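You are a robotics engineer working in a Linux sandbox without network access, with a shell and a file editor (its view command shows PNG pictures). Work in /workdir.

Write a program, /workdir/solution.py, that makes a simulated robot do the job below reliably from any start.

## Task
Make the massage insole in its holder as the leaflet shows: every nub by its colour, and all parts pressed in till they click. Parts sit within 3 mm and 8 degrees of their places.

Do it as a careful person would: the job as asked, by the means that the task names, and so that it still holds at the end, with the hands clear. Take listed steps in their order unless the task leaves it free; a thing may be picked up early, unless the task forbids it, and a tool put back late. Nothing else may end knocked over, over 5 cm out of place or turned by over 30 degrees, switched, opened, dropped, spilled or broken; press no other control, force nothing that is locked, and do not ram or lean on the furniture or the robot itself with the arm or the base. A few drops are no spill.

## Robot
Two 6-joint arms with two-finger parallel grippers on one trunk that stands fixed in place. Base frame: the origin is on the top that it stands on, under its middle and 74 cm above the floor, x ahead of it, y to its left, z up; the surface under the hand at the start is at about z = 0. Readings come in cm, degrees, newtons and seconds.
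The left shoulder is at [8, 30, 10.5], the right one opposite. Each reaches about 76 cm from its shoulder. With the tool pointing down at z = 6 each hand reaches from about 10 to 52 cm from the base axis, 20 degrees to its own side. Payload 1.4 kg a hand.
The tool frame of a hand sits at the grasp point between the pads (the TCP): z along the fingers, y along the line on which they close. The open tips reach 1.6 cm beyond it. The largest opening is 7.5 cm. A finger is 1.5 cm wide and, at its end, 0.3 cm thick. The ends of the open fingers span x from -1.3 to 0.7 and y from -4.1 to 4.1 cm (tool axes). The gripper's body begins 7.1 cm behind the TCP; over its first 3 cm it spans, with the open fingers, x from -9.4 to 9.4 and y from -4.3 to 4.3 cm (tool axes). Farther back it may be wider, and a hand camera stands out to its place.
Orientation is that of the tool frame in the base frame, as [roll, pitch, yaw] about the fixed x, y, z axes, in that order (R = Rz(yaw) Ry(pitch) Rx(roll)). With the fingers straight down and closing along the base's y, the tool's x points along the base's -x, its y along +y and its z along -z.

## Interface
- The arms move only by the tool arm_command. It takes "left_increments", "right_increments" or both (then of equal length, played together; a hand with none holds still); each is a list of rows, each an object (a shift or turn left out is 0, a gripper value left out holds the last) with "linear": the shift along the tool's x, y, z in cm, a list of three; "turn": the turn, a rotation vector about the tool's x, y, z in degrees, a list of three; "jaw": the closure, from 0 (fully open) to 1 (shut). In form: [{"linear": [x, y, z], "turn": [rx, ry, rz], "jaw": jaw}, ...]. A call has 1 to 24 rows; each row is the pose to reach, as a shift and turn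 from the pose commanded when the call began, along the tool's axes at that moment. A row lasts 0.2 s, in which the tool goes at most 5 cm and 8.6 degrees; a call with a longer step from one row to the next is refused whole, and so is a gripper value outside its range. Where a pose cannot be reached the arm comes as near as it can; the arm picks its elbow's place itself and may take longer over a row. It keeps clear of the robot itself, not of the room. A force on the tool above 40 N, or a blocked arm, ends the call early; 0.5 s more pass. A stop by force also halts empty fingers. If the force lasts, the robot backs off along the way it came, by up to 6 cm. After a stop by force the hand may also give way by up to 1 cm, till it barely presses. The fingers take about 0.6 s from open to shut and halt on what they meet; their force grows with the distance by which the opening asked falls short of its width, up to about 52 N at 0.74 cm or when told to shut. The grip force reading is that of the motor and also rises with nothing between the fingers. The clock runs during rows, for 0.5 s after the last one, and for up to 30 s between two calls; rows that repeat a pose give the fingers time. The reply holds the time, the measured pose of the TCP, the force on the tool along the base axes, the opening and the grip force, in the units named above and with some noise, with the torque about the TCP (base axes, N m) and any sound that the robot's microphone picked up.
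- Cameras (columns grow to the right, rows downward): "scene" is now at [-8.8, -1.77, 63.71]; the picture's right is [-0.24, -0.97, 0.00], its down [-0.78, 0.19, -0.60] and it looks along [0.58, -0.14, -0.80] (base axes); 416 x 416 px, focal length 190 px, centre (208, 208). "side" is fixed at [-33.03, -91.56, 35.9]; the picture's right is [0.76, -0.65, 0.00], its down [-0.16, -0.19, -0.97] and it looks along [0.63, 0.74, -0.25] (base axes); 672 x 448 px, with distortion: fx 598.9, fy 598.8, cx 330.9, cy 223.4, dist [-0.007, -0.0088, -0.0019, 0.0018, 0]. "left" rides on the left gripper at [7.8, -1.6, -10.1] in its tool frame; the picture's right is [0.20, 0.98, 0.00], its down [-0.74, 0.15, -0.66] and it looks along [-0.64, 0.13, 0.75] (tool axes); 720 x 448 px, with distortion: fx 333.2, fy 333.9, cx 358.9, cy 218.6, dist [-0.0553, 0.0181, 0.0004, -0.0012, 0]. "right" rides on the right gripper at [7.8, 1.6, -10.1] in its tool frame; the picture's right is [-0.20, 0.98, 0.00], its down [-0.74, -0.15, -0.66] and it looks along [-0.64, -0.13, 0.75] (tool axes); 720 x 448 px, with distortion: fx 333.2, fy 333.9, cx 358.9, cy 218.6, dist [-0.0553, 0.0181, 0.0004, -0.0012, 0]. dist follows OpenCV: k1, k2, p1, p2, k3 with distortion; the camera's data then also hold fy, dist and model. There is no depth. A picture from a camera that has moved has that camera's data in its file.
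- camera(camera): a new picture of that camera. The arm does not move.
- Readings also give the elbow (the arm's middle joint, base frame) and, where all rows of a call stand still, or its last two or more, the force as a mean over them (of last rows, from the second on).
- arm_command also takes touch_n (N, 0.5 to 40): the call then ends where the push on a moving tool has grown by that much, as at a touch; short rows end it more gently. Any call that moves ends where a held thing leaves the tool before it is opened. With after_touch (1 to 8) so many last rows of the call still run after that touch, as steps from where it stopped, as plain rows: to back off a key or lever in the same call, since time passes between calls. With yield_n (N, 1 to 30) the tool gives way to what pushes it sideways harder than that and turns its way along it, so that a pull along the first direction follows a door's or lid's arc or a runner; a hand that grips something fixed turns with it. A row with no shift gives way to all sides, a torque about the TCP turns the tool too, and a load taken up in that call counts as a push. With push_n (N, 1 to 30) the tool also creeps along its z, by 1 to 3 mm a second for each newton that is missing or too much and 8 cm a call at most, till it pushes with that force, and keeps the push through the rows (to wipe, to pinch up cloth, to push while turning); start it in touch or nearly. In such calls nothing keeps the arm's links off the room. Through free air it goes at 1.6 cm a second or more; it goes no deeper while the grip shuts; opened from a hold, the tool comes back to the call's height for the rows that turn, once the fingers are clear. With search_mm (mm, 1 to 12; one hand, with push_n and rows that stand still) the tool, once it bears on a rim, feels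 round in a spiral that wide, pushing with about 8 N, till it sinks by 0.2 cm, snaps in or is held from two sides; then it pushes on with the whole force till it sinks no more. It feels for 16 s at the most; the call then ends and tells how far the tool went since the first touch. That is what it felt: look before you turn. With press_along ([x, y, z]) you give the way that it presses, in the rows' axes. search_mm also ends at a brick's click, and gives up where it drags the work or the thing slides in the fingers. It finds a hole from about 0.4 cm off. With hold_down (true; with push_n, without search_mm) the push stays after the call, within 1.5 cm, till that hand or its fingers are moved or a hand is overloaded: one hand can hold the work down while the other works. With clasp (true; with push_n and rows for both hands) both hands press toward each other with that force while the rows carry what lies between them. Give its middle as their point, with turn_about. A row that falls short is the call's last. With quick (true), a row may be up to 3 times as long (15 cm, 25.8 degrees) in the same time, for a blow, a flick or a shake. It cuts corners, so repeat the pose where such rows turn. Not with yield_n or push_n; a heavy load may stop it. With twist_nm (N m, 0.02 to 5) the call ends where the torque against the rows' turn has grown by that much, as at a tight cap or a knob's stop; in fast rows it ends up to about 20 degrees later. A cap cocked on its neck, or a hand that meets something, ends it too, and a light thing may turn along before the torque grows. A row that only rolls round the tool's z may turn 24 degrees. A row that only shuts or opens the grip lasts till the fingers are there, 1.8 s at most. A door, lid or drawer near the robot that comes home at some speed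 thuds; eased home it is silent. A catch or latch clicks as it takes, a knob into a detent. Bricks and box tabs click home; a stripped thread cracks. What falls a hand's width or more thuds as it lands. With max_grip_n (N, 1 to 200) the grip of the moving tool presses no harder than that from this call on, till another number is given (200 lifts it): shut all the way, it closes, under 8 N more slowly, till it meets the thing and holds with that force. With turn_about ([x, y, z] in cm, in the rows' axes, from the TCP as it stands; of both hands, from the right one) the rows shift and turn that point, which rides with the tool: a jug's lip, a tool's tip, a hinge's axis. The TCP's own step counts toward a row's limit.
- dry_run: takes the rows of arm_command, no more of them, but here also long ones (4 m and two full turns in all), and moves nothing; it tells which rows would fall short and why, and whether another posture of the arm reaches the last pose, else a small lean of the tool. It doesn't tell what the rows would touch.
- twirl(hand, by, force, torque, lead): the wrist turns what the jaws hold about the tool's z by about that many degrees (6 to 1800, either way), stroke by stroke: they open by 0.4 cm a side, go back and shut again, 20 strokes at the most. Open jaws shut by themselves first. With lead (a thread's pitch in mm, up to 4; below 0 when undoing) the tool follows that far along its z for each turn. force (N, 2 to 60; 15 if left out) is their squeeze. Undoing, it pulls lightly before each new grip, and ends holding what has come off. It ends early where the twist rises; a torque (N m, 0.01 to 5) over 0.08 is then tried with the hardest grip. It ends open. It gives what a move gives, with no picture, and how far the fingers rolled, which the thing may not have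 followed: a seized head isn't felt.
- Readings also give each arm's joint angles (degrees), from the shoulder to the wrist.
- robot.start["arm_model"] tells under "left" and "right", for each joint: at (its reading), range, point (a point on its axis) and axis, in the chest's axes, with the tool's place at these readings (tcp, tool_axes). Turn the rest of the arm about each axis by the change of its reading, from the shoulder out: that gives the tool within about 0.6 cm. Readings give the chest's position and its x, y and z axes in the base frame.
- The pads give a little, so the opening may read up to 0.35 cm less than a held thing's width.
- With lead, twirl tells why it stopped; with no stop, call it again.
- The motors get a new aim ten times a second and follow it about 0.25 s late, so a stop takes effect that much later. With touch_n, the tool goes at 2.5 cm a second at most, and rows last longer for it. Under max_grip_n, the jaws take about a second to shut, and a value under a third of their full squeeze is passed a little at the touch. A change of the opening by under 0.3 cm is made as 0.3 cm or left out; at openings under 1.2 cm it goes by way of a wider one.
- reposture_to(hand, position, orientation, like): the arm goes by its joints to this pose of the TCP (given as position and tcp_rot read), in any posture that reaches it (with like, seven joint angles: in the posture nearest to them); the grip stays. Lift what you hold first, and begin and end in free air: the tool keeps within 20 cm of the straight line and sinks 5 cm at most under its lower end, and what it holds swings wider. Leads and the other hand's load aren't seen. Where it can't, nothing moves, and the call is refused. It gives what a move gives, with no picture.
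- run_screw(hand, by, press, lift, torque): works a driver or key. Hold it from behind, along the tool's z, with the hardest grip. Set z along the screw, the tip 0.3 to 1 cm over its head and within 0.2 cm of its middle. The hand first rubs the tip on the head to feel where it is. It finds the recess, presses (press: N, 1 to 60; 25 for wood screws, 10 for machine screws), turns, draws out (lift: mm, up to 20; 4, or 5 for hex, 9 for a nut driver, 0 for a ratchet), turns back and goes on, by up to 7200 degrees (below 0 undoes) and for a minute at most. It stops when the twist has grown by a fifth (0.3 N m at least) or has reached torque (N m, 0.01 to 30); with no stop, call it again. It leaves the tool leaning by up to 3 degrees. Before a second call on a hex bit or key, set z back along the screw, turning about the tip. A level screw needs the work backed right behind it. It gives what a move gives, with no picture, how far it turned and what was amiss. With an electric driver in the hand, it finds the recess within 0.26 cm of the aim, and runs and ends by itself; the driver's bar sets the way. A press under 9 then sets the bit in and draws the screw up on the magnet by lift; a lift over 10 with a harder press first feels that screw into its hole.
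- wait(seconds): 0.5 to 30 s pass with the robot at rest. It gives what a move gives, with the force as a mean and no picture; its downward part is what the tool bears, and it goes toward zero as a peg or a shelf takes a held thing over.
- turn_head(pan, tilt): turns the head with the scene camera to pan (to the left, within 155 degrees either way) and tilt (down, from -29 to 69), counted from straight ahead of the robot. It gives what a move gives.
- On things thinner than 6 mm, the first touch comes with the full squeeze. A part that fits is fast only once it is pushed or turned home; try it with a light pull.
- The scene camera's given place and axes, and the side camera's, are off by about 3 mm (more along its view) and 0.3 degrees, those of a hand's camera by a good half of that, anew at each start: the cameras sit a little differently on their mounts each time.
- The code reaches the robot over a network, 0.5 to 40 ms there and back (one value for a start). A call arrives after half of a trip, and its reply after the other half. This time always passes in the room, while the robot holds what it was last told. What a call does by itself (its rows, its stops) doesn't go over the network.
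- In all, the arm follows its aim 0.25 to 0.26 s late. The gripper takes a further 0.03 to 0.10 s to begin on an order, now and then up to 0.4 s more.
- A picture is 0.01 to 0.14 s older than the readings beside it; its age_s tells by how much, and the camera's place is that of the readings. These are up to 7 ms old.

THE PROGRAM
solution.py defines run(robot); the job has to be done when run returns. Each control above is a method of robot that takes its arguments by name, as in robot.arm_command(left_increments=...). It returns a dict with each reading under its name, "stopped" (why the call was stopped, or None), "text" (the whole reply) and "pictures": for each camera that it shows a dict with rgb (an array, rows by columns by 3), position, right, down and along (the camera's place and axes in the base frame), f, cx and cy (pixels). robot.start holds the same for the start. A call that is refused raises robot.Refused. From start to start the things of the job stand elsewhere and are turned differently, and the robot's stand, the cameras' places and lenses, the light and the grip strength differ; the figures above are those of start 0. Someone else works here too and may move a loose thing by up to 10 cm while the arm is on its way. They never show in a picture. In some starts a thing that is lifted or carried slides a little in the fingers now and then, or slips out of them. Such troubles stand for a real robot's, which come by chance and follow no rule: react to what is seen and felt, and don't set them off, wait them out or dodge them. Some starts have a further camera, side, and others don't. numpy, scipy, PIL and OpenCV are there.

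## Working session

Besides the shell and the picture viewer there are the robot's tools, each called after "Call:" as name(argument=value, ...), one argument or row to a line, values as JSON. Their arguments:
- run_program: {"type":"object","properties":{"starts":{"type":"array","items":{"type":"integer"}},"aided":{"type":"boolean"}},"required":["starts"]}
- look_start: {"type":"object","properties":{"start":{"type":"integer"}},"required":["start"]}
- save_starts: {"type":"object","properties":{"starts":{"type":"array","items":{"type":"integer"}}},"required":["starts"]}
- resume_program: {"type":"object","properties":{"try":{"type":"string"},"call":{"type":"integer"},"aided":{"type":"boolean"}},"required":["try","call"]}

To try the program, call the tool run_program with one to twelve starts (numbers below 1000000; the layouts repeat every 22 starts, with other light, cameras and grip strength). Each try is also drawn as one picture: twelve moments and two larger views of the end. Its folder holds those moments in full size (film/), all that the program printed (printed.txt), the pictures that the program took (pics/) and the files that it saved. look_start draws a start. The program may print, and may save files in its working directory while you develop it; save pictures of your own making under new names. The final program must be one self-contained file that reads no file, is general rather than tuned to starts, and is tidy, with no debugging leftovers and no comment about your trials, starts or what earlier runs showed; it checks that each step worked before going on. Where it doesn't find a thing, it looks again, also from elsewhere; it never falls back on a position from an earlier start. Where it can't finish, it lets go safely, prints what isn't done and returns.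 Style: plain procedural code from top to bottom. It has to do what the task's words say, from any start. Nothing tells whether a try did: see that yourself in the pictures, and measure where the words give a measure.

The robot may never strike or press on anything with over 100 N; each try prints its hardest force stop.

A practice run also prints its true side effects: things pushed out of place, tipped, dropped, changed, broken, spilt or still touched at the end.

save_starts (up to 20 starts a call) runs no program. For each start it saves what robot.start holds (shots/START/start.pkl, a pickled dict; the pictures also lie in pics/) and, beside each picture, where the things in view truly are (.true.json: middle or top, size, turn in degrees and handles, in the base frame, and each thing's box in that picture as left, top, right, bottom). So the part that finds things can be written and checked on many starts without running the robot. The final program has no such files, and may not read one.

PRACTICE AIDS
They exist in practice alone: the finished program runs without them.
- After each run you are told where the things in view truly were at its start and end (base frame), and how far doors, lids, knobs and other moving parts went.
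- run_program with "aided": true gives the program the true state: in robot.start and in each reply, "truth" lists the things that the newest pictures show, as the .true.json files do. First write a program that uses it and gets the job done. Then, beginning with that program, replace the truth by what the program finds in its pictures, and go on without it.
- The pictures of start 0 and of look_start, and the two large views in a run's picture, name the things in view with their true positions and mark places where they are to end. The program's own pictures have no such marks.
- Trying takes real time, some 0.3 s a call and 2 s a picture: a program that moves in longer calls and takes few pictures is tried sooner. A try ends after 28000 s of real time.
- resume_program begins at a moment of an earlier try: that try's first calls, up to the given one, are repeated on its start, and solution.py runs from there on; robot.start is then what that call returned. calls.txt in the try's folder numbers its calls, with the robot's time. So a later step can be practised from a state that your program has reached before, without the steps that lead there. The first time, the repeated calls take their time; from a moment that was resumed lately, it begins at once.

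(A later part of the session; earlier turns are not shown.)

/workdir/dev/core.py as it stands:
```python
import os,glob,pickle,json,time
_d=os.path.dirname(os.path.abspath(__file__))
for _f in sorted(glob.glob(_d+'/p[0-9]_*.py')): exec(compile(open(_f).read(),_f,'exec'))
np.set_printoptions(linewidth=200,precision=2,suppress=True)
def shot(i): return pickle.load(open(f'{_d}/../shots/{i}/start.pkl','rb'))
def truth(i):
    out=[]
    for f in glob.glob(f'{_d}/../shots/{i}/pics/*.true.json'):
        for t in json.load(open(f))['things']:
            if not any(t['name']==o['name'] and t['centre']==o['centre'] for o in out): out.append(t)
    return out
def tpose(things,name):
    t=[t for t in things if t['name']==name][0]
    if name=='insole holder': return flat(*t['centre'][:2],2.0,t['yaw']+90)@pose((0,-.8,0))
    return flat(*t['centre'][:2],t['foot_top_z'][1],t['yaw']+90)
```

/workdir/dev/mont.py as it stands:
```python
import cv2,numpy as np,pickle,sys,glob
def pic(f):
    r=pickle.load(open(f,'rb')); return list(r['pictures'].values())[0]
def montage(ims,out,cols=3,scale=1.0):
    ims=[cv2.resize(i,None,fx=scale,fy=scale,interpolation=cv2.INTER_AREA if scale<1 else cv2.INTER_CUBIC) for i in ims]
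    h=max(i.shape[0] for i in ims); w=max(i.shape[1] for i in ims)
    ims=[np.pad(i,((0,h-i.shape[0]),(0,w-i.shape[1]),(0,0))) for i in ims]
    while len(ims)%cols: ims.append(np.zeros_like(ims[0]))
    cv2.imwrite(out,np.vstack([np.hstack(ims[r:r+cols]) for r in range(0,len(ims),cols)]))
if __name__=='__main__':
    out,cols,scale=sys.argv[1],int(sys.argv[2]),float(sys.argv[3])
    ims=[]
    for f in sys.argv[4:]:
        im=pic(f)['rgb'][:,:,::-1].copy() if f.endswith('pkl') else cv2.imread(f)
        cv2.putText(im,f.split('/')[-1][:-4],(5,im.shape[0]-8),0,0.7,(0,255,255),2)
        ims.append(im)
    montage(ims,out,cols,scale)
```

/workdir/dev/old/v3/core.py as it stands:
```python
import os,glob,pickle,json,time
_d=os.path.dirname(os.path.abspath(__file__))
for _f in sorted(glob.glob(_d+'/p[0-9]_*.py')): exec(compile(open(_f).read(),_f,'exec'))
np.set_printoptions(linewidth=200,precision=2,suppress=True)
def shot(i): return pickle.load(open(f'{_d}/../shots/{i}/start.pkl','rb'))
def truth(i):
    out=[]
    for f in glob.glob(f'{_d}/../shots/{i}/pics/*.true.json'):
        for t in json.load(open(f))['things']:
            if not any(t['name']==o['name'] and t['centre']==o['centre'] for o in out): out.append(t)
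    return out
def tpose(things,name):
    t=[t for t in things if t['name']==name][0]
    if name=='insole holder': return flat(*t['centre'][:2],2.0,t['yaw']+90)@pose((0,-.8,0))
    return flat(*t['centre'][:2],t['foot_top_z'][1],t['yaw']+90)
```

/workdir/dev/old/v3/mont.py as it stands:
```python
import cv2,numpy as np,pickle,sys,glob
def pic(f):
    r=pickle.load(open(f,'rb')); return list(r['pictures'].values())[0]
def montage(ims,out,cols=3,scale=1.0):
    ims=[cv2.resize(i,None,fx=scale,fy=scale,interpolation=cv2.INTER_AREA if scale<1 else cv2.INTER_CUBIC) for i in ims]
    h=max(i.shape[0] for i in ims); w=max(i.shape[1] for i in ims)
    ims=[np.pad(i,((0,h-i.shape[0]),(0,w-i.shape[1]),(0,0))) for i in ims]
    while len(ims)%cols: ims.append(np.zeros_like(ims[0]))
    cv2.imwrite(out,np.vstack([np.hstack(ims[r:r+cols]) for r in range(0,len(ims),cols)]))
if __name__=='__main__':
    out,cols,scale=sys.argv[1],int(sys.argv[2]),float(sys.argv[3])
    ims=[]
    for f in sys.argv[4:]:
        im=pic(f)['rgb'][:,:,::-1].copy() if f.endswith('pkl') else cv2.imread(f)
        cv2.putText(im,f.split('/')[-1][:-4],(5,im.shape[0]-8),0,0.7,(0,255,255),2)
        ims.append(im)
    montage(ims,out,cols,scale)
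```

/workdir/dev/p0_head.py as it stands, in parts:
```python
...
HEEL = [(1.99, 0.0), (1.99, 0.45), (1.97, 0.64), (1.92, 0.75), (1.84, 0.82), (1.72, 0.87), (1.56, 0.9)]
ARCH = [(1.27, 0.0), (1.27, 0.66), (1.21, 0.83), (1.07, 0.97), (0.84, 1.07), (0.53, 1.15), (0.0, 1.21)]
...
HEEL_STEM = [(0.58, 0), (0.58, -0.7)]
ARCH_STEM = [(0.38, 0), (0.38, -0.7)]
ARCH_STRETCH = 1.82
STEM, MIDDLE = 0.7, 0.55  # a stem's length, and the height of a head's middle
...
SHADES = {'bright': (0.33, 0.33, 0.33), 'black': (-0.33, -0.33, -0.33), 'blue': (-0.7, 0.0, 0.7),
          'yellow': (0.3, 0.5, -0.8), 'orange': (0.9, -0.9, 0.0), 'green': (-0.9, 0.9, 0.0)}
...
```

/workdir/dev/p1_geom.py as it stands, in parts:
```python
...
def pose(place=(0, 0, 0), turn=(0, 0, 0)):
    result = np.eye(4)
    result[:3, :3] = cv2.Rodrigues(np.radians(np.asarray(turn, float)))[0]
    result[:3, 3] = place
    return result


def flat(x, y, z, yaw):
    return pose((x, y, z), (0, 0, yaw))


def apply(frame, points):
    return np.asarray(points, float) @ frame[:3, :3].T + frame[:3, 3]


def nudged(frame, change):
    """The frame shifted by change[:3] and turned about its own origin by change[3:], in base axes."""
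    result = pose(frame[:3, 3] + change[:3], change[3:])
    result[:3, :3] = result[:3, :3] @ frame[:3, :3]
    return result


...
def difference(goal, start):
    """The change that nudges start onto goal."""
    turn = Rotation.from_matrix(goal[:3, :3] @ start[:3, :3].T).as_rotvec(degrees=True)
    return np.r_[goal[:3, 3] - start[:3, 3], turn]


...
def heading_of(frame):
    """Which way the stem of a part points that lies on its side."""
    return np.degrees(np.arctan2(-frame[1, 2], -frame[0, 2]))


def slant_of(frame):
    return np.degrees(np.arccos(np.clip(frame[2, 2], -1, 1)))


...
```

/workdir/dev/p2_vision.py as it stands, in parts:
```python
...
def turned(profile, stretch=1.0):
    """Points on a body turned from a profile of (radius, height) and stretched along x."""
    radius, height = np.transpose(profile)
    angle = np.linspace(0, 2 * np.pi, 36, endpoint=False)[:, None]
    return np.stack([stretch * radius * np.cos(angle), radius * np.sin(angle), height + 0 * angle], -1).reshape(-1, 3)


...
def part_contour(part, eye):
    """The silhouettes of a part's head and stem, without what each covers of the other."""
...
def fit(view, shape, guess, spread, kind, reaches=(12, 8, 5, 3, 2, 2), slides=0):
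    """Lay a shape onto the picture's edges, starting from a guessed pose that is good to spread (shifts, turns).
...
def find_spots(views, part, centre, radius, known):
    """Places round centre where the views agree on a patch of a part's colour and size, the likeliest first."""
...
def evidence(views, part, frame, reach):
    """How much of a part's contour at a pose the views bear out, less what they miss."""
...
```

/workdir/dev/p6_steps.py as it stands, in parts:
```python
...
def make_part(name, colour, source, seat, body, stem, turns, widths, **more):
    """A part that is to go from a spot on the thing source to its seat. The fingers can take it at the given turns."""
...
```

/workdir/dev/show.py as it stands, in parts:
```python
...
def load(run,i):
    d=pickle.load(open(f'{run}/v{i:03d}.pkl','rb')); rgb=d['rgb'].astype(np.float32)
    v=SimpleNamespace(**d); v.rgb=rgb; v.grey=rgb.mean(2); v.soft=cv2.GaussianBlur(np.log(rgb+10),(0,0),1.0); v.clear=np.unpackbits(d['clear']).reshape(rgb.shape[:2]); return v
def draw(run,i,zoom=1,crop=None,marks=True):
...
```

View /workdir/tmp/a.png

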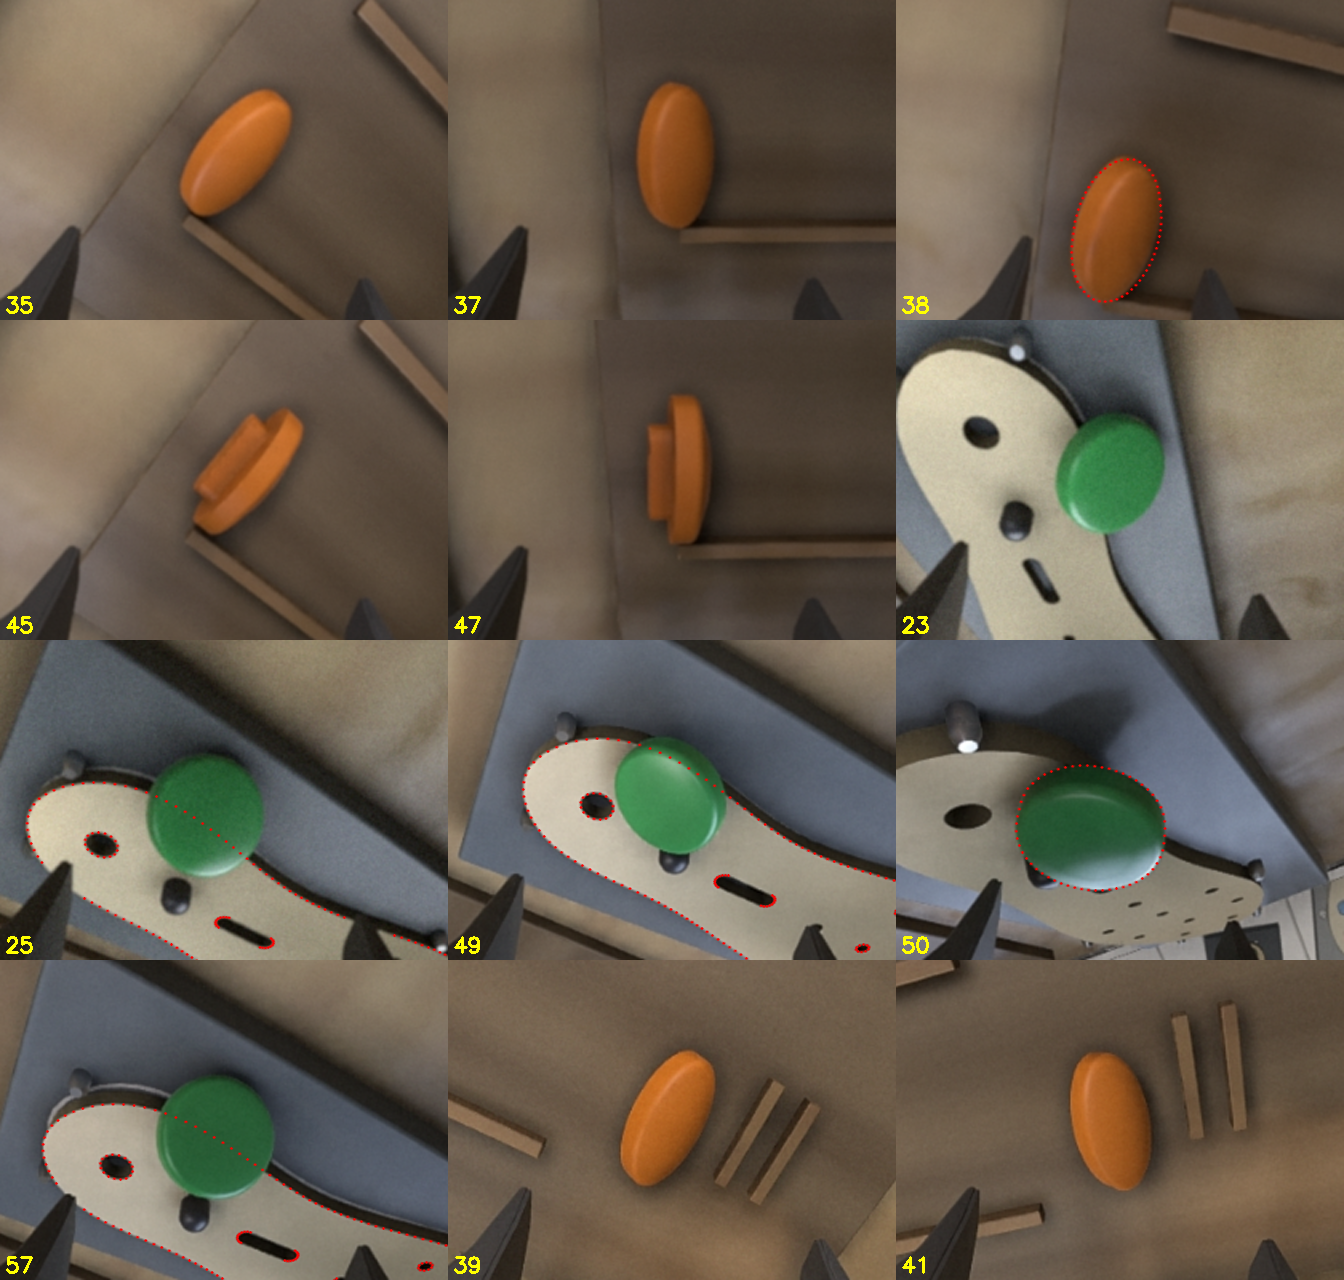

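```bash
cd /workdir/runs; grep -n "INSTALL\|NOTE lost at" 017_start8/log.txt | head -20 | cut -c1-60; awk '/staged transit/{n=NR} {a[NR]=$0} END{for(i=n;i<=NR;i++) print a[i]}' 027_start6/log.txt | grep "^plan\|^scan\|^held\|NOTE\|^miss\|on top" | cut -c1-190 | tail -30
```

```text
67:INSTALL black nub
111:INSTALL heel cushion
160:INSTALL arch support
200:INSTALL black nub
264:INSTALL black nub
297:INSTALL black nub
plan yellow nub shifting right score -10.3 tilt 0 joints [-2.42 38.54 77.86 63.61 90.   66.41] [ 23.62   3.88 121.05  55.07  90.   112.4 ]
held [0.11 0.39 1.12] wanted [0.1  0.25 1.15]
scan yellow nub [ 0.5   0.64 -0.52 -0.56 -0.06  0.03  0.5   0.64 -0.51 -0.6  -0.01  0.06] [ 31.98 -14.26   2.15] slant 88 heading 7
scan yellow nub [ 0.45  0.69  0.43  0.69 -0.04 -0.02 -0.04 -0.02 -0.03 -0.02  0.15  0.02] [ 31.81 -14.43   2.62] slant 90 heading 7
plan yellow nub upending right score 11.1 tilt 48 joints [ 42.46 -17.15 149.76   5.37 115.75  25.74] [ 32.64  44.01  76.36  74.58 123.14 -63.97]
held [-0.19 -0.    1.68] wanted [-0.12  0.    1.76]
miss yellow nub 0 [-0.54 -0.54 -1.53 -1.75  3.61  0.2 ] in tool [-0.49  0.71  1.48] held [-0.22 -0.03  1.65]
miss yellow nub 1 [-0.05 -0.05 -0.13  0.26  1.1   0.22] in tool [-0.04  0.06  0.13] held [-0.22 -0.03  1.66]
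miss yellow nub 2 [ 0.07 -0.05 -0.15  0.26  0.4   0.09] in tool [-0.04 -0.06  0.16] held [-0.22 -0.02  1.66]
miss yellow nub 3 [ 0.18 -0.07 -0.15  0.34  0.13  0.26] in tool [-0.01 -0.17  0.18] held [-0.22 -0.02  1.67]
miss yellow nub 4 [ 0.    0.05 -0.18  1.21  0.44  0.21] in tool [-0.15 -0.01  0.12] held [-0.22 -0.03  1.66]
miss yellow nub 5 [-0.2  -0.12 -0.15  0.77  0.86  0.01] in tool [-0.02  0.22  0.17] held [-0.22 -0.03  1.66]
miss yellow nub 6 [ 0.22  0.01 -0.19  1.34 -0.59  0.09] in tool [-0.09 -0.22  0.16] held [-0.22 -0.03  1.67]
miss yellow nub 0 [-0.06 -0.08 -1.13 -0.3   2.03 -0.31] in tool [-0.6   0.12  0.96] held [-0.22 -0.02  1.65]
miss yellow nub 1 [-0.01 -0.01 -0.11  0.1   1.41  0.28] in tool [-0.06  0.01  0.1 ] held [-0.22 -0.03  1.66]
miss yellow nub 2 [-0.1   0.02 -0.11  0.3   1.68  0.14] in tool [-0.09  0.09  0.06] held [-0.23 -0.02  1.66]
miss yellow nub 3 [-0.03 -0.29 -0.12 -0.85  0.98 -0.07] in tool [0.16 0.09 0.26] held [-0.23 -0.02  1.67]
miss yellow nub 4 [ 0.11  0.12 -0.14  0.83  0.58  0.09] in tool [-0.16 -0.13  0.06] held [-0.22 -0.03  1.66]
miss yellow nub 5 [-0.05 -0.03 -0.15  0.4   1.3   0.3 ] in tool [-0.07  0.06  0.13] held [-0.22 -0.03  1.66]
miss yellow nub 6 [ 0.15 -0.14 -0.14 -0.26  0.67  0.19] in tool [ 0.05 -0.12  0.21] held [-0.22 -0.03  1.66]
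miss yellow nub 0 [-0.06 -0.12 -0.85 -0.93  1.86 -0.12] in tool [-0.41  0.11  0.75] held [-0.22 -0.03  1.65]
miss yellow nub 1 [ 0.04 -0.01 -0.09 -0.59  1.02  0.05] in tool [-0.04 -0.04  0.09] held [-0.22 -0.02  1.66]
miss yellow nub 2 [-0.16 -0.06 -0.06 -0.62  1.44 -0.08] in tool [-0.01  0.17  0.06] held [-0.23 -0.03  1.67]
miss yellow nub 3 [-0.06 -0.18 -0.07 -1.27  1.14  0.11] in tool [0.1  0.09 0.15] held [-0.23 -0.03  1.67]
miss yellow nub 4 [ 0.19  0.08 -0.08 -0.34  0.45  0.26] in tool [-0.08 -0.2   0.04] held [-0.23 -0.03  1.67]
miss yellow nub 5 [-0.16  0.03 -0.06 -0.26  1.5   0.11] in tool [-0.08  0.16  0.02] held [-0.23 -0.03  1.68]
miss yellow nub 6 [ 0.1  -0.18 -0.09 -1.3   0.51 -0.01] in tool [ 0.11 -0.06  0.18] held [-0.23 -0.02  1.67]
scan yellow nub [ 0.53  0.4  -0.02 -0.06  0.54  0.4  -0.47 -0.64 -0.   -0.04 -0.09  0.02] [ 45.46 -21.41   2.65] slant 4 heading -52
scan yellow nub [ 0.54  0.28  0.53  0.26  0.15  0.14 -0.   -0.   -0.08  0.05 -0.05 -0.03] [ 45.   -21.1    3.16] slant 1 heading -17
on top 22 True
```

```bash
cd /workdir/runs; grep -n "^plan\|^scan\|^held\|NOTE\|on top\|heard\|INSTALL\|fit [0-9]* bright" 027_start9/log.txt | awk -F: '$1>500' | sed 's/slack.*gap/ gap/; s/moved.*//; s/joints.*//; s/^\([0-9]*\):scan \(.*\) \[.*\] \[/\1:scan [/' | awk '/fit/{y=$0; sub(/.*yaw /,"",y); split(y,q," "); if (q[3]<3 && q[1]>-3 && q[1]<5) next} {print}' | cut -c1-130 | head -90
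```

```text
517:  send t=456.9 right 8 None  at [38.7   6.9   4.28]  gap 1.12 31.0  heard: snap
522:INSTALL black nub
523:plan black nub upright right score 11.6 tilt 24 
534:held [0.46 0.07 1.91] wanted [0.46 0.   1.91]
556:  send t=485.0 right 8 None  at [41.27  8.41  4.02]  gap 1.12 33.5  heard: snap
561:INSTALL blue nub
562:plan blue nub upright right score 13.0 tilt 0 
573:held [-0.07  0.    1.69] wanted [ 0.1  -0.    1.82]
579:NOTE staged low
580:NOTE lost at [35.96  7.01  5.6 ]
590:scan [37.25  8.34  3.31] slant 92 heading -129
599:scan [37.18  8.11  3.31] slant 89 heading -129
600:plan blue nub shifting right score -1.5 tilt 20 
606:held [ 0.68 -0.19  1.  ] wanted [ 0.62 -0.    0.97]
625:scan [28.82 12.56  2.23] slant 89 heading -29
637:scan [28.56 12.33  2.54] slant 90 heading -29
638:plan blue nub shifting right score 2.8 tilt 10 
645:plan blue nub shifting right score -0.9 tilt 10 
653:held [-0.01 -0.31  1.3 ] wanted [ 0.1  -0.25  1.15]
671:scan [28.42 12.39  2.34] slant 88 heading 1
683:scan [28.27 12.34  2.41] slant 90 heading 0
684:plan blue nub upending right score 10.9 tilt 48 
691:held [-0.06  0.11  1.82] wanted [-0.12  0.    1.76]
978:scan [37.57  8.27  2.75] slant 93 heading -119
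989:scan [37.32  8.02  3.07] slant 89 heading -118
990:plan blue nub shifting right score 0.6 tilt 20 
996:held [ 0.54 -0.04  1.11] wanted [0.62 0.   0.97]
1015:scan [29.02 12.33  2.13] slant 90 heading -29
1027:scan [28.89 12.07  2.35] slant 90 heading -29
1028:plan blue nub shifting right score 3.0 tilt 10 
1032:  send t=898.5 right 4 None  at [28.61 11.74  4.41]  gap 2.57 0.2  heard: pop
1033:  send t=899.2 right 1 None  at [28.58 11.67  4.93]  gap 2.56 0.1  heard: snap
1035:plan blue nub shifting right score -0.7 tilt 10 
1042:plan blue nub shifting right score -6.5 tilt 0 
1049:plan blue nub shifting right score -10.2 tilt 10 
1057:held [ 0.12 -0.41  1.27] wanted [ 0.1  -0.25  1.15]
1075:scan [28.55 12.1   2.18] slant 88 heading 1
1087:scan [28.27 12.09  2.3 ] slant 91 heading -0
1088:plan blue nub upending right score 10.9 tilt 48 
1095:held [-0.05 -0.08  1.75] wanted [-0.12  0.    1.76]
1352:scan [37.06  7.24  2.93] slant 8 heading -160
1364:scan [36.83  7.13  3.34] slant 11 heading -155
1365:plan blue nub upright right score 11.9 tilt 19 
1371:held [ 0.38 -0.24  1.9 ] wanted [ 0.46 -0.    1.91]
1378:  fit 183 bright n 34 share 0.22 at [34.38  8.88  3.15] yaw 1.6 slant 6.6 
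1379:  fit 183 bright n 111 share 0.93 at [31.92  4.91  3.34] yaw 23.6 slant 4.1 
1386:  fit 184 bright n 124 share 0.99 at [31.36  5.13  3.14] yaw 23.3 slant 3.0 
1395:  fit 185 bright n 99 share 0.83 at [30.96  5.06  2.79] yaw 22.1 slant 3.4 
1405:  fit 186 bright n 170 share 0.95 at [31.26  4.93  3.15] yaw 21.2 slant 5.0 
1413:  send t=1176.5 right 8 None  at [35.9   6.98  5.12]  gap 0.0 6.3  heard: snap
1416:on top 22 True
1417:INSTALL blue nub
1418:plan blue nub upright right score 12.3 tilt 21 
1429:held [ 0.13 -0.05  1.77] wanted [0.42 0.   1.92]
1437:  fit 189 bright n 100 share 0.96 at [31.48  5.3   2.92] yaw 22.0 slant 4.6 
1452:  fit 190 bright n 87 share 0.90 at [31.49  5.36  2.79] yaw 21.8 slant 4.0 
1461:  fit 191 bright n 95 share 0.97 at [31.72  5.63  2.73] yaw 21.6 slant 3.4 
1472:NOTE lost in hand
1473:  fit 192 bright n 96 share 0.96 at [31.69  5.85  2.81] yaw 21.6 slant 2.8 
1476:  send t=1216.1 right 8 None  at [36.95 11.12  3.81]  gap 1.09 34.1  heard: snap
1481:INSTALL blue nub
1482:plan blue nub upright left score 13.3 tilt 6 
1490:plan blue nub upright right score 13.3 tilt 9 
1498:plan blue nub upright left score 13.4 tilt 0 
1513:held [0.07 0.02 2.09] wanted [0.1  0.   1.82]
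1522:  fit 197 bright n 118 share 0.74 at [33.32  3.85  3.11] yaw 21.9 slant 6.2 
1523:  fit 197 bright n 34 share 0.32 at [34.43 -0.62  4.07] yaw 17.7 slant 3.5 
1528:  fit 198 bright n 32 share 0.26 at [28.36 10.22  3.69] yaw -10.7 slant 3.1 
1529:  fit 198 bright n 153 share 0.98 at [33.42  3.93  3.15] yaw 21.9 slant 6.3 
1535:  fit 199 bright n 113 share 1.00 at [33.35  4.2   2.94] yaw 22.0 slant 5.5 
1546:  fit 200 bright n 98 share 1.00 at [33.18  4.41  2.85] yaw 22.4 slant 4.6 
1557:  fit 201 bright n 95 share 0.98 at [32.94  4.57  2.83] yaw 23.1 slant 3.9 
1560:  send t=1301.0 left 8 None  at [37.73  3.73  4.83]  gap 1.11 35.6  heard: snap
1565:INSTALL yellow nub
1566:plan yellow nub upright right score 12.5 tilt 15 
1579:held [ 0.22 -0.03  1.77] wanted [0.32 0.   1.91]
1586:  fit 204 bright n 93 share 0.98 at [32.13  5.38  2.59] yaw 19.7 slant 4.7 
1599:NOTE lost in hand
1600:  fit 205 bright n 82 share 1.00 at [32.23  5.09  2.44] yaw 19.4 slant 4.4 
1603:  send t=1336.2 right 8 None  at [35.07  9.21  3.77]  gap 1.1 33.0  heard: snap
1608:INSTALL yellow nub
1609:plan yellow nub upright right score 12.8 tilt 15 
1620:held [0.3  0.11 1.91] wanted [ 0.32 -0.    1.91]
1626:  fit 208 bright n 63 share 0.98 at [32.62  5.22  2.68] yaw 19.6 slant 5.0 
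1641:NOTE lost in hand
1642:  fit 209 bright n 25 share 0.49 at [32.46  5.33  2.8 ] yaw 19.6 slant 4.5 
1643:  fit 209 bright n 58 share 0.65 at [31.98  5.3   3.11] yaw 17.8 slant 4.8 
1644:  fit 209 bright n 56 share 0.58 at [31.98  5.3   3.1 ] yaw 17.8 slant 4.7 
1648:  fit 210 bright n 108 share 0.96 at [32.49  5.31  3.13] yaw 18.6 slant 4.5 
1654:  fit 211 bright n 53 share 1.00 at [32.56  5.19  2.81] yaw 18.3 slant 4.6 
```

```bash
cd /workdir/runs; n=$(grep -n "plan yellow nub upending" 027_start6/log.txt | cut -d: -f1); sed -n "$((n+8)),$((n+42))p" 027_start6/log.txt | grep -v "learn\|poise" | cut -c1-175; sed -n 1360,1378p 027_start9/log.txt | cut -c1-190; cd ../dev; i=$(sed -n "$((n+20)),$((n+42))p" ../runs/027_start6/log.txt | grep LOOK | head -1 | cut -d' ' -f2); python3 - <<E
from show import *
montage([draw('/workdir/runs/027_start6',$i,1,None,True)]+[draw('/workdir/runs/027_start9',i,1,None,True) for i in (172,182,183)],'/workdir/tmp/a.png',2)
E
```

```text
held [-0.19 -0.    1.68] wanted [-0.12  0.    1.76]
  send t=693.7 right 4 None  at [ 31.3  -14.43   7.11] slack [ 0.14 -0.29 -0.65  0.36  0.28  0.15] F [0.4, -1.2, -2.3] gap 1.12 34.9  
  send t=698.9 right 23 None  at [ 44.95 -20.03   8.16] slack [-0.23  0.65 -0.28 -0.01  0.72 -0.42] F [-6.2, -4.0, -1.3] gap 1.12 35.1  
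  send t=699.6 right 1 None  at [ 44.94 -19.87   6.59] slack [-0.14  0.47  0.85 -0.71  0.62 -0.55] F [0.8, 0.2, 1.0] gap 1.12 35.1  
LOOK 109 right
  fit 109 yellow n 13 share 0.65 at [-0.22 -0.03  1.65] yaw 179.9 slant 138.0 moved [-0.03 -0.03 -0.03 -0.01  0.01 -0.09] sd [0.05 0.02 0.08 0.4  0.4  0.99]
  fit 109 yellow n 13 share 0.65 at [-0.22 -0.02  1.65] yaw 179.4 slant 138.0 moved [-0.03 -0.02 -0.03 -0.01  0.04 -0.6 ] sd [0.08 0.03 0.13 0.5  0.99 3.58]
  fit 109 bright n 75 share 1.00 at [ 34.19 -19.92   3.01] yaw 0.7 slant 0.7 moved [-0.21 -0.06  0.21  0.29  0.65  0.26] sd [0.02 0.01 0.02 0.66 0.24 0.07]
miss yellow nub 0 [-0.54 -0.54 -1.53 -1.75  3.61  0.2 ] in tool [-0.49  0.71  1.48] held [-0.22 -0.03  1.65]
  send t=701.8 right 8 None  at [ 44.42 -20.21   5.42] slack [-0.05  0.68 -0.52  0.66  0.87  0.43] F [-4.0, -2.9, 0.3] gap 1.12 34.6  
  send t=703.6 right 6 None  at [ 44.61 -20.21   5.44] slack [ 0.02  0.64 -0.44  0.47  0.71  0.37] F [-2.7, -0.7, 0.0] gap 1.12 34.7  
  send t=705.5 right 7 None  at [ 44.52 -20.19   5.05] slack [-0.    2.32  0.76 -2.1  -3.34 -0.15] F [-3.8, -2.8, 6.4] gap 1.12 34.5  
LOOK 110 right
  fit 110 yellow n 13 share 0.65 at [-0.22 -0.03  1.66] yaw 179.9 slant 138.0 moved [-0.03 -0.03 -0.03 -0.02  0.02 -0.11] sd [0.05 0.02 0.08 0.4  0.4  0.99]
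  fit 110 yellow n 13 share 0.65 at [-0.23 -0.02  1.67] yaw 179.1 slant 138.1 moved [-0.04 -0.02 -0.02 -0.02  0.11 -0.91] sd [0.08 0.03 0.12 0.5  0.98 3.53]
  fit 110 bright n 73 share 1.00 at [ 34.17 -19.78   2.88] yaw 0.4 slant 0.7 moved [-0.06  0.08 -0.03 -0.02  0.14 -0.08] sd [0.02 0.01 0.01 0.29 0.17 0.07]
miss yellow nub 1 [-0.05 -0.05 -0.13  0.26  1.1   0.22] in tool [-0.04  0.06  0.13] held [-0.22 -0.03  1.66]
  send t=707.8 right 8 None  at [ 44.53 -20.23   5.61] slack [ 0.05 -0.98  0.03  0.22  0.51  0.43] F [-0.6, 0.1, -0.9] gap 1.12 35.1  
  send t=709.7 right 7 None  at [ 44.47 -20.1    5.05] slack [-0.11  2.28  1.03 -2.19 -3.24 -0.1 ] F [0.8, 0.9, 6.6] gap 1.12 34.3  
LOOK 111 right
  fit 111 yellow n 13 share 0.65 at [-0.22 -0.02  1.66] yaw 179.9 slant 138.0 moved [-0.03 -0.02 -0.02 -0.02  0.03 -0.12] sd [0.05 0.02 0.08 0.4  0.4  0.98]
  fit 111 yellow n 13 share 0.65 at [-0.23 -0.02  1.68] yaw 178.9 slant 138.1 moved [-0.04 -0.02 -0.01 -0.02  0.15 -1.05] sd [0.08 0.03 0.12 0.5  0.98 3.51]
  fit 111 bright n 77 share 1.00 at [ 34.21 -19.67   2.81] yaw 0.3 slant 0.5 moved [ 0.01  0.09 -0.03  0.07 -0.03  0.02] sd [0.01 0.01 0.01 0.28 0.17 0.06]
miss yellow nub 2 [ 0.07 -0.05 -0.15  0.26  0.4   0.09] in tool [-0.04 -0.06  0.16] held [-0.22 -0.02  1.66]
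  send t=712.0 right 8 None  at [ 44.57 -20.07   5.66] slack [ 0.06 -0.57 -0.28  0.7   0.76  0.57] F [5.5, 3.7, 0.1] gap 1.12 34.9  
  send t=713.8 right 6 None  at [ 44.54 -20.07   5.62] slack [ 0.12 -0.58 -0.24  0.36  0.82  0.39] F [-2.6, -1.4, -0.2] gap 1.12 34.6  
  send t=715.5 right 6 None  at [ 44.47 -19.98   5.62] slack [ 0.02 -0.74  0.08 -0.02  0.89  0.15] F [-1.2, -1.6, -1.3] gap 1.12 34.8  
  send t=1136.5 right 9 0.0  at [36.03  5.69  9.32] slack [-0.25 -0.54 -0.78  0.27 -0.48 -0.56] F [-3.7, -3.4, -2.9] gap 7.5 0.0  
LOOK 181 right
  fit 181 bright n 146 share 0.97 at [31.63  6.93  2.71] yaw 0.5 slant 0.1 moved [-0.01  0.02 -0.01 -0.06 -0.14 -0.16] sd [0.01 0.01 0.02 0.14 0.09 0.07]
  learn right [-0.01  0.4   0.27  1.17  0.81 -0.78] left over z -0.06 slant 0.08
scan blue nub [ 0.55  0.39  0.55  0.42  0.55  0.38  0.56  0.36 -1.01 -1.    0.55  0.39] [36.83  7.13  3.34] slant 11 heading -155
plan blue nub upright right score 11.9 tilt 19 joints [ 46.99  49.41  51.46  67.6   74.8  -25.24] [50.73 34.09 78.63 43.37 92.12  4.78]
  send t=1143.2 right 6 0.65  at [36.85  6.82  7.13] slack [-0.3   1.18 -1.38  0.7  -0.36 -0.35] F [0.6, 2.2, 0.6] gap 2.6 0.0  
LOOK 182 right
  fit 182 blue n 55 share 0.83 at [36.59  7.12  2.75] yaw -0.1 slant 11.2 moved [-0.14  0.03 -0.05  0.19  0.42 -0.3 ] sd [0.02 0.05 0.06 0.49 0.47 0.99]
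  send t=1144.8 right 5 None  at [36.85  6.79  4.71] slack [-0.09 -0.85  1.04 -1.1  -0.15  0.63] F [3.8, 4.4, 2.8] gap 2.58 0.2  
  send t=1146.2 right 4 1.0 {'max_grip_n': 35} at [36.63  6.9   4.69] slack [-0.08 -0.25  0.18 -0.34  0.58  0.01] F [-3.6, -2.3, -0.2] gap 1.13 34.4  
held [ 0.38 -0.24  1.9 ] wanted [ 0.46 -0.    1.91]
  send t=1147.5 right 4 None  at [36.68  6.82  8.03] slack [-0.1   0.74 -1.1   0.77  0.14  0.18] F [-4.4, -5.6, -2.5] gap 1.13 34.1  
  send t=1149.5 right 7 None  at [36.32  6.65  6.49] slack [ 0.31 -0.95  0.46 -0.25  0.63  0.73] F [2.4, 3.1, 1.2] gap 1.13 33.4  
LOOK 183 right
  fit 183 blue n 23 share 0.68 at [ 0.56 -0.06  1.9 ] yaw -104.2 slant 156.1 moved [ 0.18 -0.06 -0.    0.07 -0.12 -0.2 ] sd [0.04 0.01 0.06 0.39 0.4  0.95]
  fit 183 blue n 23 share 0.68 at [ 0.57 -0.06  1.88] yaw -107.3 slant 156.8 moved [ 0.19 -0.06 -0.03  0.1  -0.77 -3.34] sd [0.04 0.01 0.07 0.49 0.95 2.22]
  fit 183 bright n 30 share 0.24 at [31.65  7.07  2.21] yaw 0.9 slant 1.1 moved [ 0.04  0.15 -0.53  0.7  -0.77  0.45] sd [0.07 0.06 0.07 0.45 0.44 0.47]
  fit 183 bright n 34 share 0.22 at [34.38  8.88  3.15] yaw 1.6 slant 6.6 moved [ 0.97 -0.44  0.35 -0.49  6.55  5.12] sd [0.04 0.04 0.04 0.2  0.19 0.24]
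```

View /workdir/tmp/a.png

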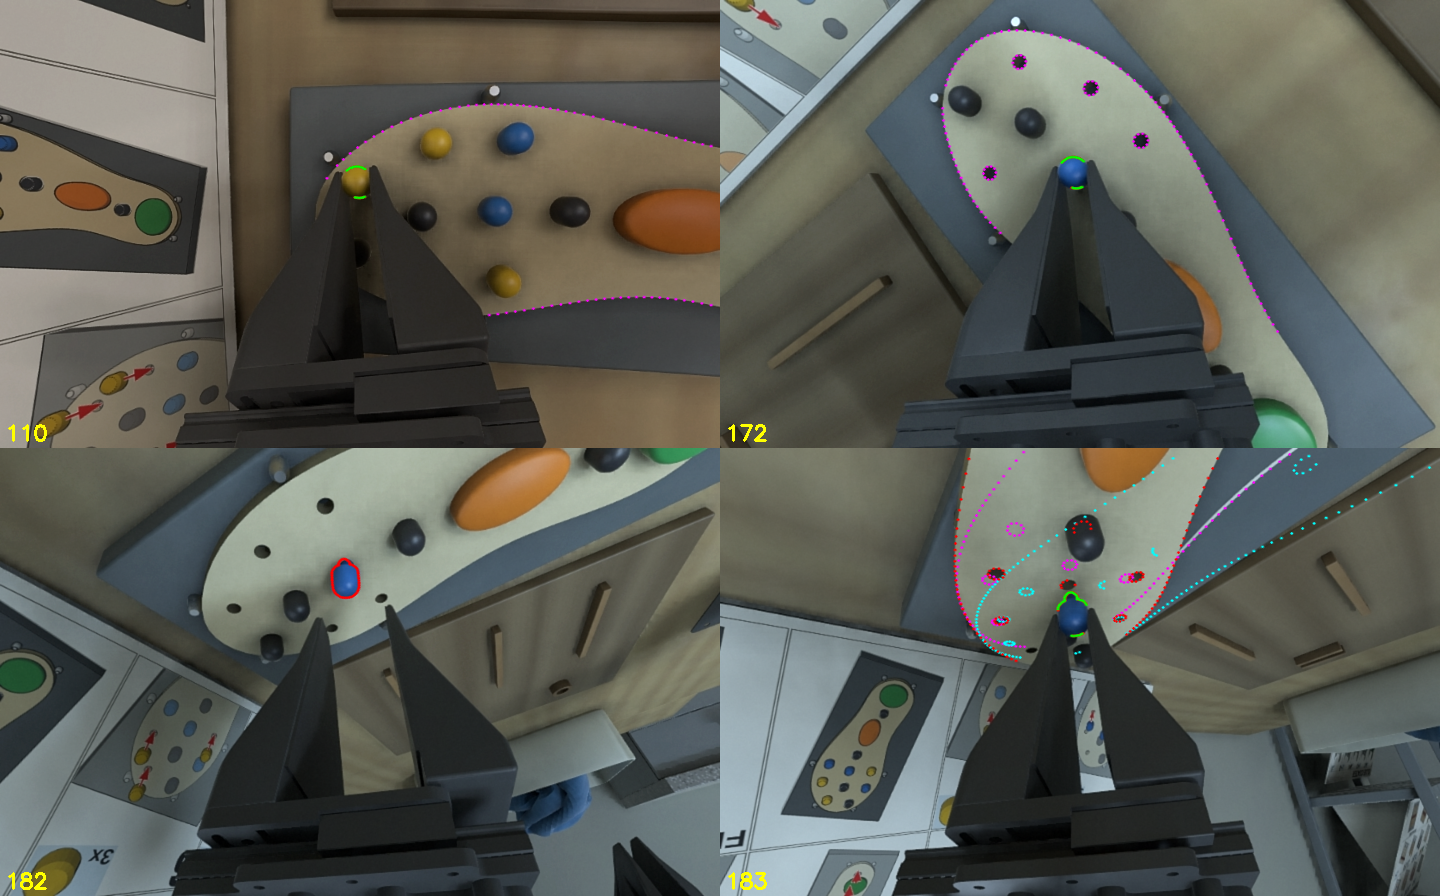

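```bash
cd /workdir/dev; cat > d9.py <<'E'
from show import *
import core
arch=make_part('arch','orange',None,(0,0,0),turned(ARCH,ARCH_STRETCH),turned(ARCH_STEM,4),[0],1)
heel=make_part('heel','green',None,(0,0,0),turned(HEEL),turned(HEEL_STEM),[0],1)
def fl(views, part, middle, att):
    frame = max([flat(*middle, yaw) @ pose(turn=att) @ pose((0, 0, -MIDDLE)) for yaw in range(0, 360, 15)], key=lambda seed: evidence(views, part, seed, 8))
    noise = np.diag(np.square([0.1, 0.1, 0.1, 1, 1, 1]))
    for reaches, turn in (((14, 8, 5, 3), 10), ((6, 4, 2, 2), 5)):
        fits = [fit(view, lambda eye: part_contour(part, eye), frame, [0.4] * 3 + [turn] * 3, part.colour, reaches) for view in views]
        weights = [np.linalg.inv(found.covariance + noise) * (found.share ** 2 + 0.001) for found in fits]
        change = sum(weight @ difference(found.pose, frame) for weight, found in zip(weights, fits))
        frame = nudged(frame, np.linalg.solve(sum(weights), change))
    fits = [fit(view, lambda eye: part_contour(part, eye), frame, [0.2] * 3 + [0.5] * 3, part.colour, (6,4,2,2)) for view in views]
    return frame,[f.share for f in fits]
cases=[('3',(32,33,34),(37.9,22,2)),('3',(35,36,37),(37.9,22,2)),('3',(45,46,47),(38,22,2)),('17',(36,37,38),(36.8,16.6,2)),('17',(39,40,41),(36.8,16.6,2))]
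for shade in ((0.9,-0.9,0),(0.9,-0.5,-0.4)):
  SHADES['orange']=shade
  for r,idx,c in cases:
    views=[load(f'/workdir/runs/027_start{r}',i) for i in idx]
    spot=find_spots(views,arch,np.array(c),2,np.zeros((1,3)))[0]
    print(r,idx,spot)
    for att in ((0,0,0),(38,0,0),(-38,0,0),(90,0,0)):
        f,sh=fl(views,arch,spot,att)
        print('   ',att,'ev %.2f'%evidence(views,arch,f,10),np.array(sh),apply(f,(0,0,MIDDLE)),'slant %.0f heading %.0f'%(slant_of(f),heading_of(f)))
E
python3 d9.py
```

```text
3 (32, 33, 34) [37.15 21.75  1.8 ]
    (0, 0, 0) ev 0.27 [0.98 1.   1.  ] [37.83 21.93  1.98] slant 31 heading -89
    (38, 0, 0) ev 0.27 [0.98 1.   1.  ] [37.75 21.91  2.13] slant 34 heading -90
    (-38, 0, 0) ev 0.27 [0.98 1.   1.  ] [37.75 21.92  2.12] slant 34 heading -90
    (90, 0, 0) ev 0.13 [0.27 0.03 0.61] [36.68 21.38  3.87] slant 111 heading 84
3 (35, 36, 37) [37.65 22.    2.2 ]
    (0, 0, 0) ev 0.20 [0.47 0.95 0.97] [37.4  22.15  2.29] slant 2 heading 67
    (38, 0, 0) ev 0.22 [1. 1. 1.] [37.38 22.25  2.29] slant 35 heading -93
    (-38, 0, 0) ev 0.22 [1. 1. 1.] [37.39 22.25  2.28] slant 34 heading -93
    (90, 0, 0) ev 0.04 [0.08 0.63 0.14] [37.08 22.25  4.69] slant 107 heading 78
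3 (45, 46, 47) [36.75 22.25  2.6 ]
    (0, 0, 0) ev 0.00 [0.3  0.28 0.22] [37.19 22.34  2.52] slant 1 heading -26
    (38, 0, 0) ev 0.13 [0.87 0.53 0.57] [37.21 22.49  2.46] slant 71 heading -92
    (-38, 0, 0) ev 0.13 [1.   0.52 0.47] [37.18 22.46  2.55] slant 66 heading -92
    (90, 0, 0) ev 0.19 [0.98 0.82 0.74] [37.23 22.5   2.35] slant 94 heading -93
17 (36, 37, 38) [37.05 16.85  0.6 ]
    (0, 0, 0) ev 0.24 [0.63 0.98 1.  ] [36.95 16.67  1.69] slant 21 heading -83
    (38, 0, 0) ev 0.26 [1. 1. 1.] [36.83 16.65  1.99] slant 34 heading -89
    (-38, 0, 0) ev 0.26 [1. 1. 1.] [36.82 16.65  2.  ] slant 34 heading -89
    (90, 0, 0) ev 0.05 [0.69 0.51 0.32] [36.64 16.65  2.25] slant 84 heading -91
17 (39, 40, 41) [37.05 16.85  1.  ]
    (0, 0, 0) ev 0.25 [0.67 0.93 0.95] [36.66 16.59  2.08] slant 5 heading 61
    (38, 0, 0) ev 0.15 [0.73 0.55 0.63] [36.66 16.49  2.13] slant 39 heading 88
    (-38, 0, 0) ev 0.15 [0.78 0.57 0.62] [36.66 16.49  2.14] slant 40 heading 88
    (90, 0, 0) ev 0.01 [0.5 0.3 0.3] [36.67 16.5   1.73] slant 71 heading 87
3 (32, 33, 34) [37.4 22.   1.4]
    (0, 0, 0) ev 0.47 [1. 1. 1.] [37.91 21.96  1.83] slant 31 heading -88
    (38, 0, 0) ev 0.47 [0.98 1.   1.  ] [37.8  21.93  2.03] slant 34 heading -90
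    (-38, 0, 0) ev 0.47 [0.98 1.   1.  ] [37.81 21.93  2.01] slant 34 heading -90
    (90, 0, 0) ev 0.41 [0.71 0.08 0.69] [36.95 21.69  3.54] slant 56 heading -96
3 (35, 36, 37) [36.65 22.    2.2 ]
    (0, 0, 0) ev 0.41 [0.45 0.95 0.97] [37.41 22.15  2.28] slant 1 heading 77
    (38, 0, 0) ev 0.33 [0.5  0.43 0.8 ] [37.32 22.    2.56] slant 47 heading 89
    (-38, 0, 0) ev 0.33 [0.52 0.47 0.83] [37.31 22.    2.58] slant 47 heading 89
    (90, 0, 0) ev 0.27 [0.86 0.33 0.41] [37.26 22.16  2.51] slant 117 heading -91
3 (45, 46, 47) [37.   22.25  2.2 ]
    (0, 0, 0) ev 0.04 [0.33 0.25 0.27] [37.22 22.41  2.37] slant 8 heading 71
    (38, 0, 0) ev 0.32 [0.85 0.53 0.5 ] [37.24 22.48  2.33] slant 72 heading -91
    (-38, 0, 0) ev 0.33 [0.77 0.59 0.58] [37.24 22.49  2.25] slant 73 heading -91
    (90, 0, 0) ev 0.41 [0.98 0.82 0.72] [37.23 22.5   2.3 ] slant 94 heading -93
17 (36, 37, 38) [37.3 16.6  1. ]
    (0, 0, 0) ev 0.48 [1. 1. 1.] [36.9  16.66  1.82] slant 32 heading -89
    (38, 0, 0) ev 0.47 [1. 1. 1.] [36.84 16.65  1.97] slant 34 heading -90
    (-38, 0, 0) ev 0.48 [1. 1. 1.] [36.84 16.66  1.97] slant 34 heading -90
    (90, 0, 0) ev 0.20 [0.8  0.39 0.33] [36.65 16.16  2.32] slant 88 heading 91
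17 (39, 40, 41) [37.05 16.35  1.8 ]
    (0, 0, 0) ev 0.46 [0.6  0.97 0.95] [36.68 16.59  2.09] slant 4 heading 91
    (38, 0, 0) ev 0.48 [1. 1. 1.] [36.68 16.72  2.1 ] slant 34 heading -91
    (-38, 0, 0) ev 0.48 [1. 1. 1.] [36.68 16.72  2.09] slant 34 heading -91
    (90, 0, 0) ev 0.25 [0.06 0.73 0.67] [36.16 16.75  4.39] slant 111 heading 78
```

```bash
cd /workdir/dev; ls; wc -l p*.py; cat final.sh build.sh
```

```text
a3.py
a4.py
a5.py
aik.py
arch.pkl
build.sh
c1.py
cam.py
core.py
d1.py
d2.py
d3.py
d4.py
d5.py
d6.py
d7.py
d8.py
d9.py
e1.py
e2.py
e3.py
ed.py
ex1.py
ex10.py
ex11.py
ex12.py
ex2.py
ex3.py
ex4.py
ex5.py
ex6.py
ex7.py
ex8.py
ex9.py
f1.py
f2.py
f3.py
f4.py
final.sh
fit0.py
fits.pkl
footba.pkl
footmean.npy
footmodel.npz
h1.py
k2.py
k3.py
k4.py
kin.py
l1.py
l2.py
lf.py
lf2.py
lib0.py
loose.py
m1.py
m2.py
m3.py
m4.py
m5.py
m6.py
model2.pkl
models.pkl
mont.py
n1.py
n2.py
o1.py
obs.pkl
old
p0_head.py
p1_geom.py
p2_vision.py
p3_arm.py
p4_things.py
p5_grips.py
p6_steps.py
plot.py
q1.py
q2.py
q3.py
q4.py
q5.py
r1.py
r2.py
s1.py
s2.py
seated.pkl
show.py
sum.py
t1.py
tail.py
z1.py
z2.py
z3.py
z4.py
   80 p0_head.py
   87 p1_geom.py
  336 p2_vision.py
  282 p3_arm.py
  125 p4_things.py
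  200 p5_grips.py
  284 p6_steps.py
   12 plot.py
 1406 total
#!/bin/bash
cd /workdir/dev; cat p[0-9]_*.py | grep -v '#DBG$' > ../solution.py; python3 -m py_compile ../solution.py && wc -l ../solution.py
awk 'length>120{print FILENAME": "FNR": "length}' ../solution.py; grep -n "say(\|DBG" ../solution.py
#!/bin/bash
# build.sh [extra files...]: the parts, then the extra files
cd /workdir/dev; cat p[0-9]_*.py "$@" > ../solution.py; python3 -m py_compile ../solution.py && wc -l ../solution.py
```

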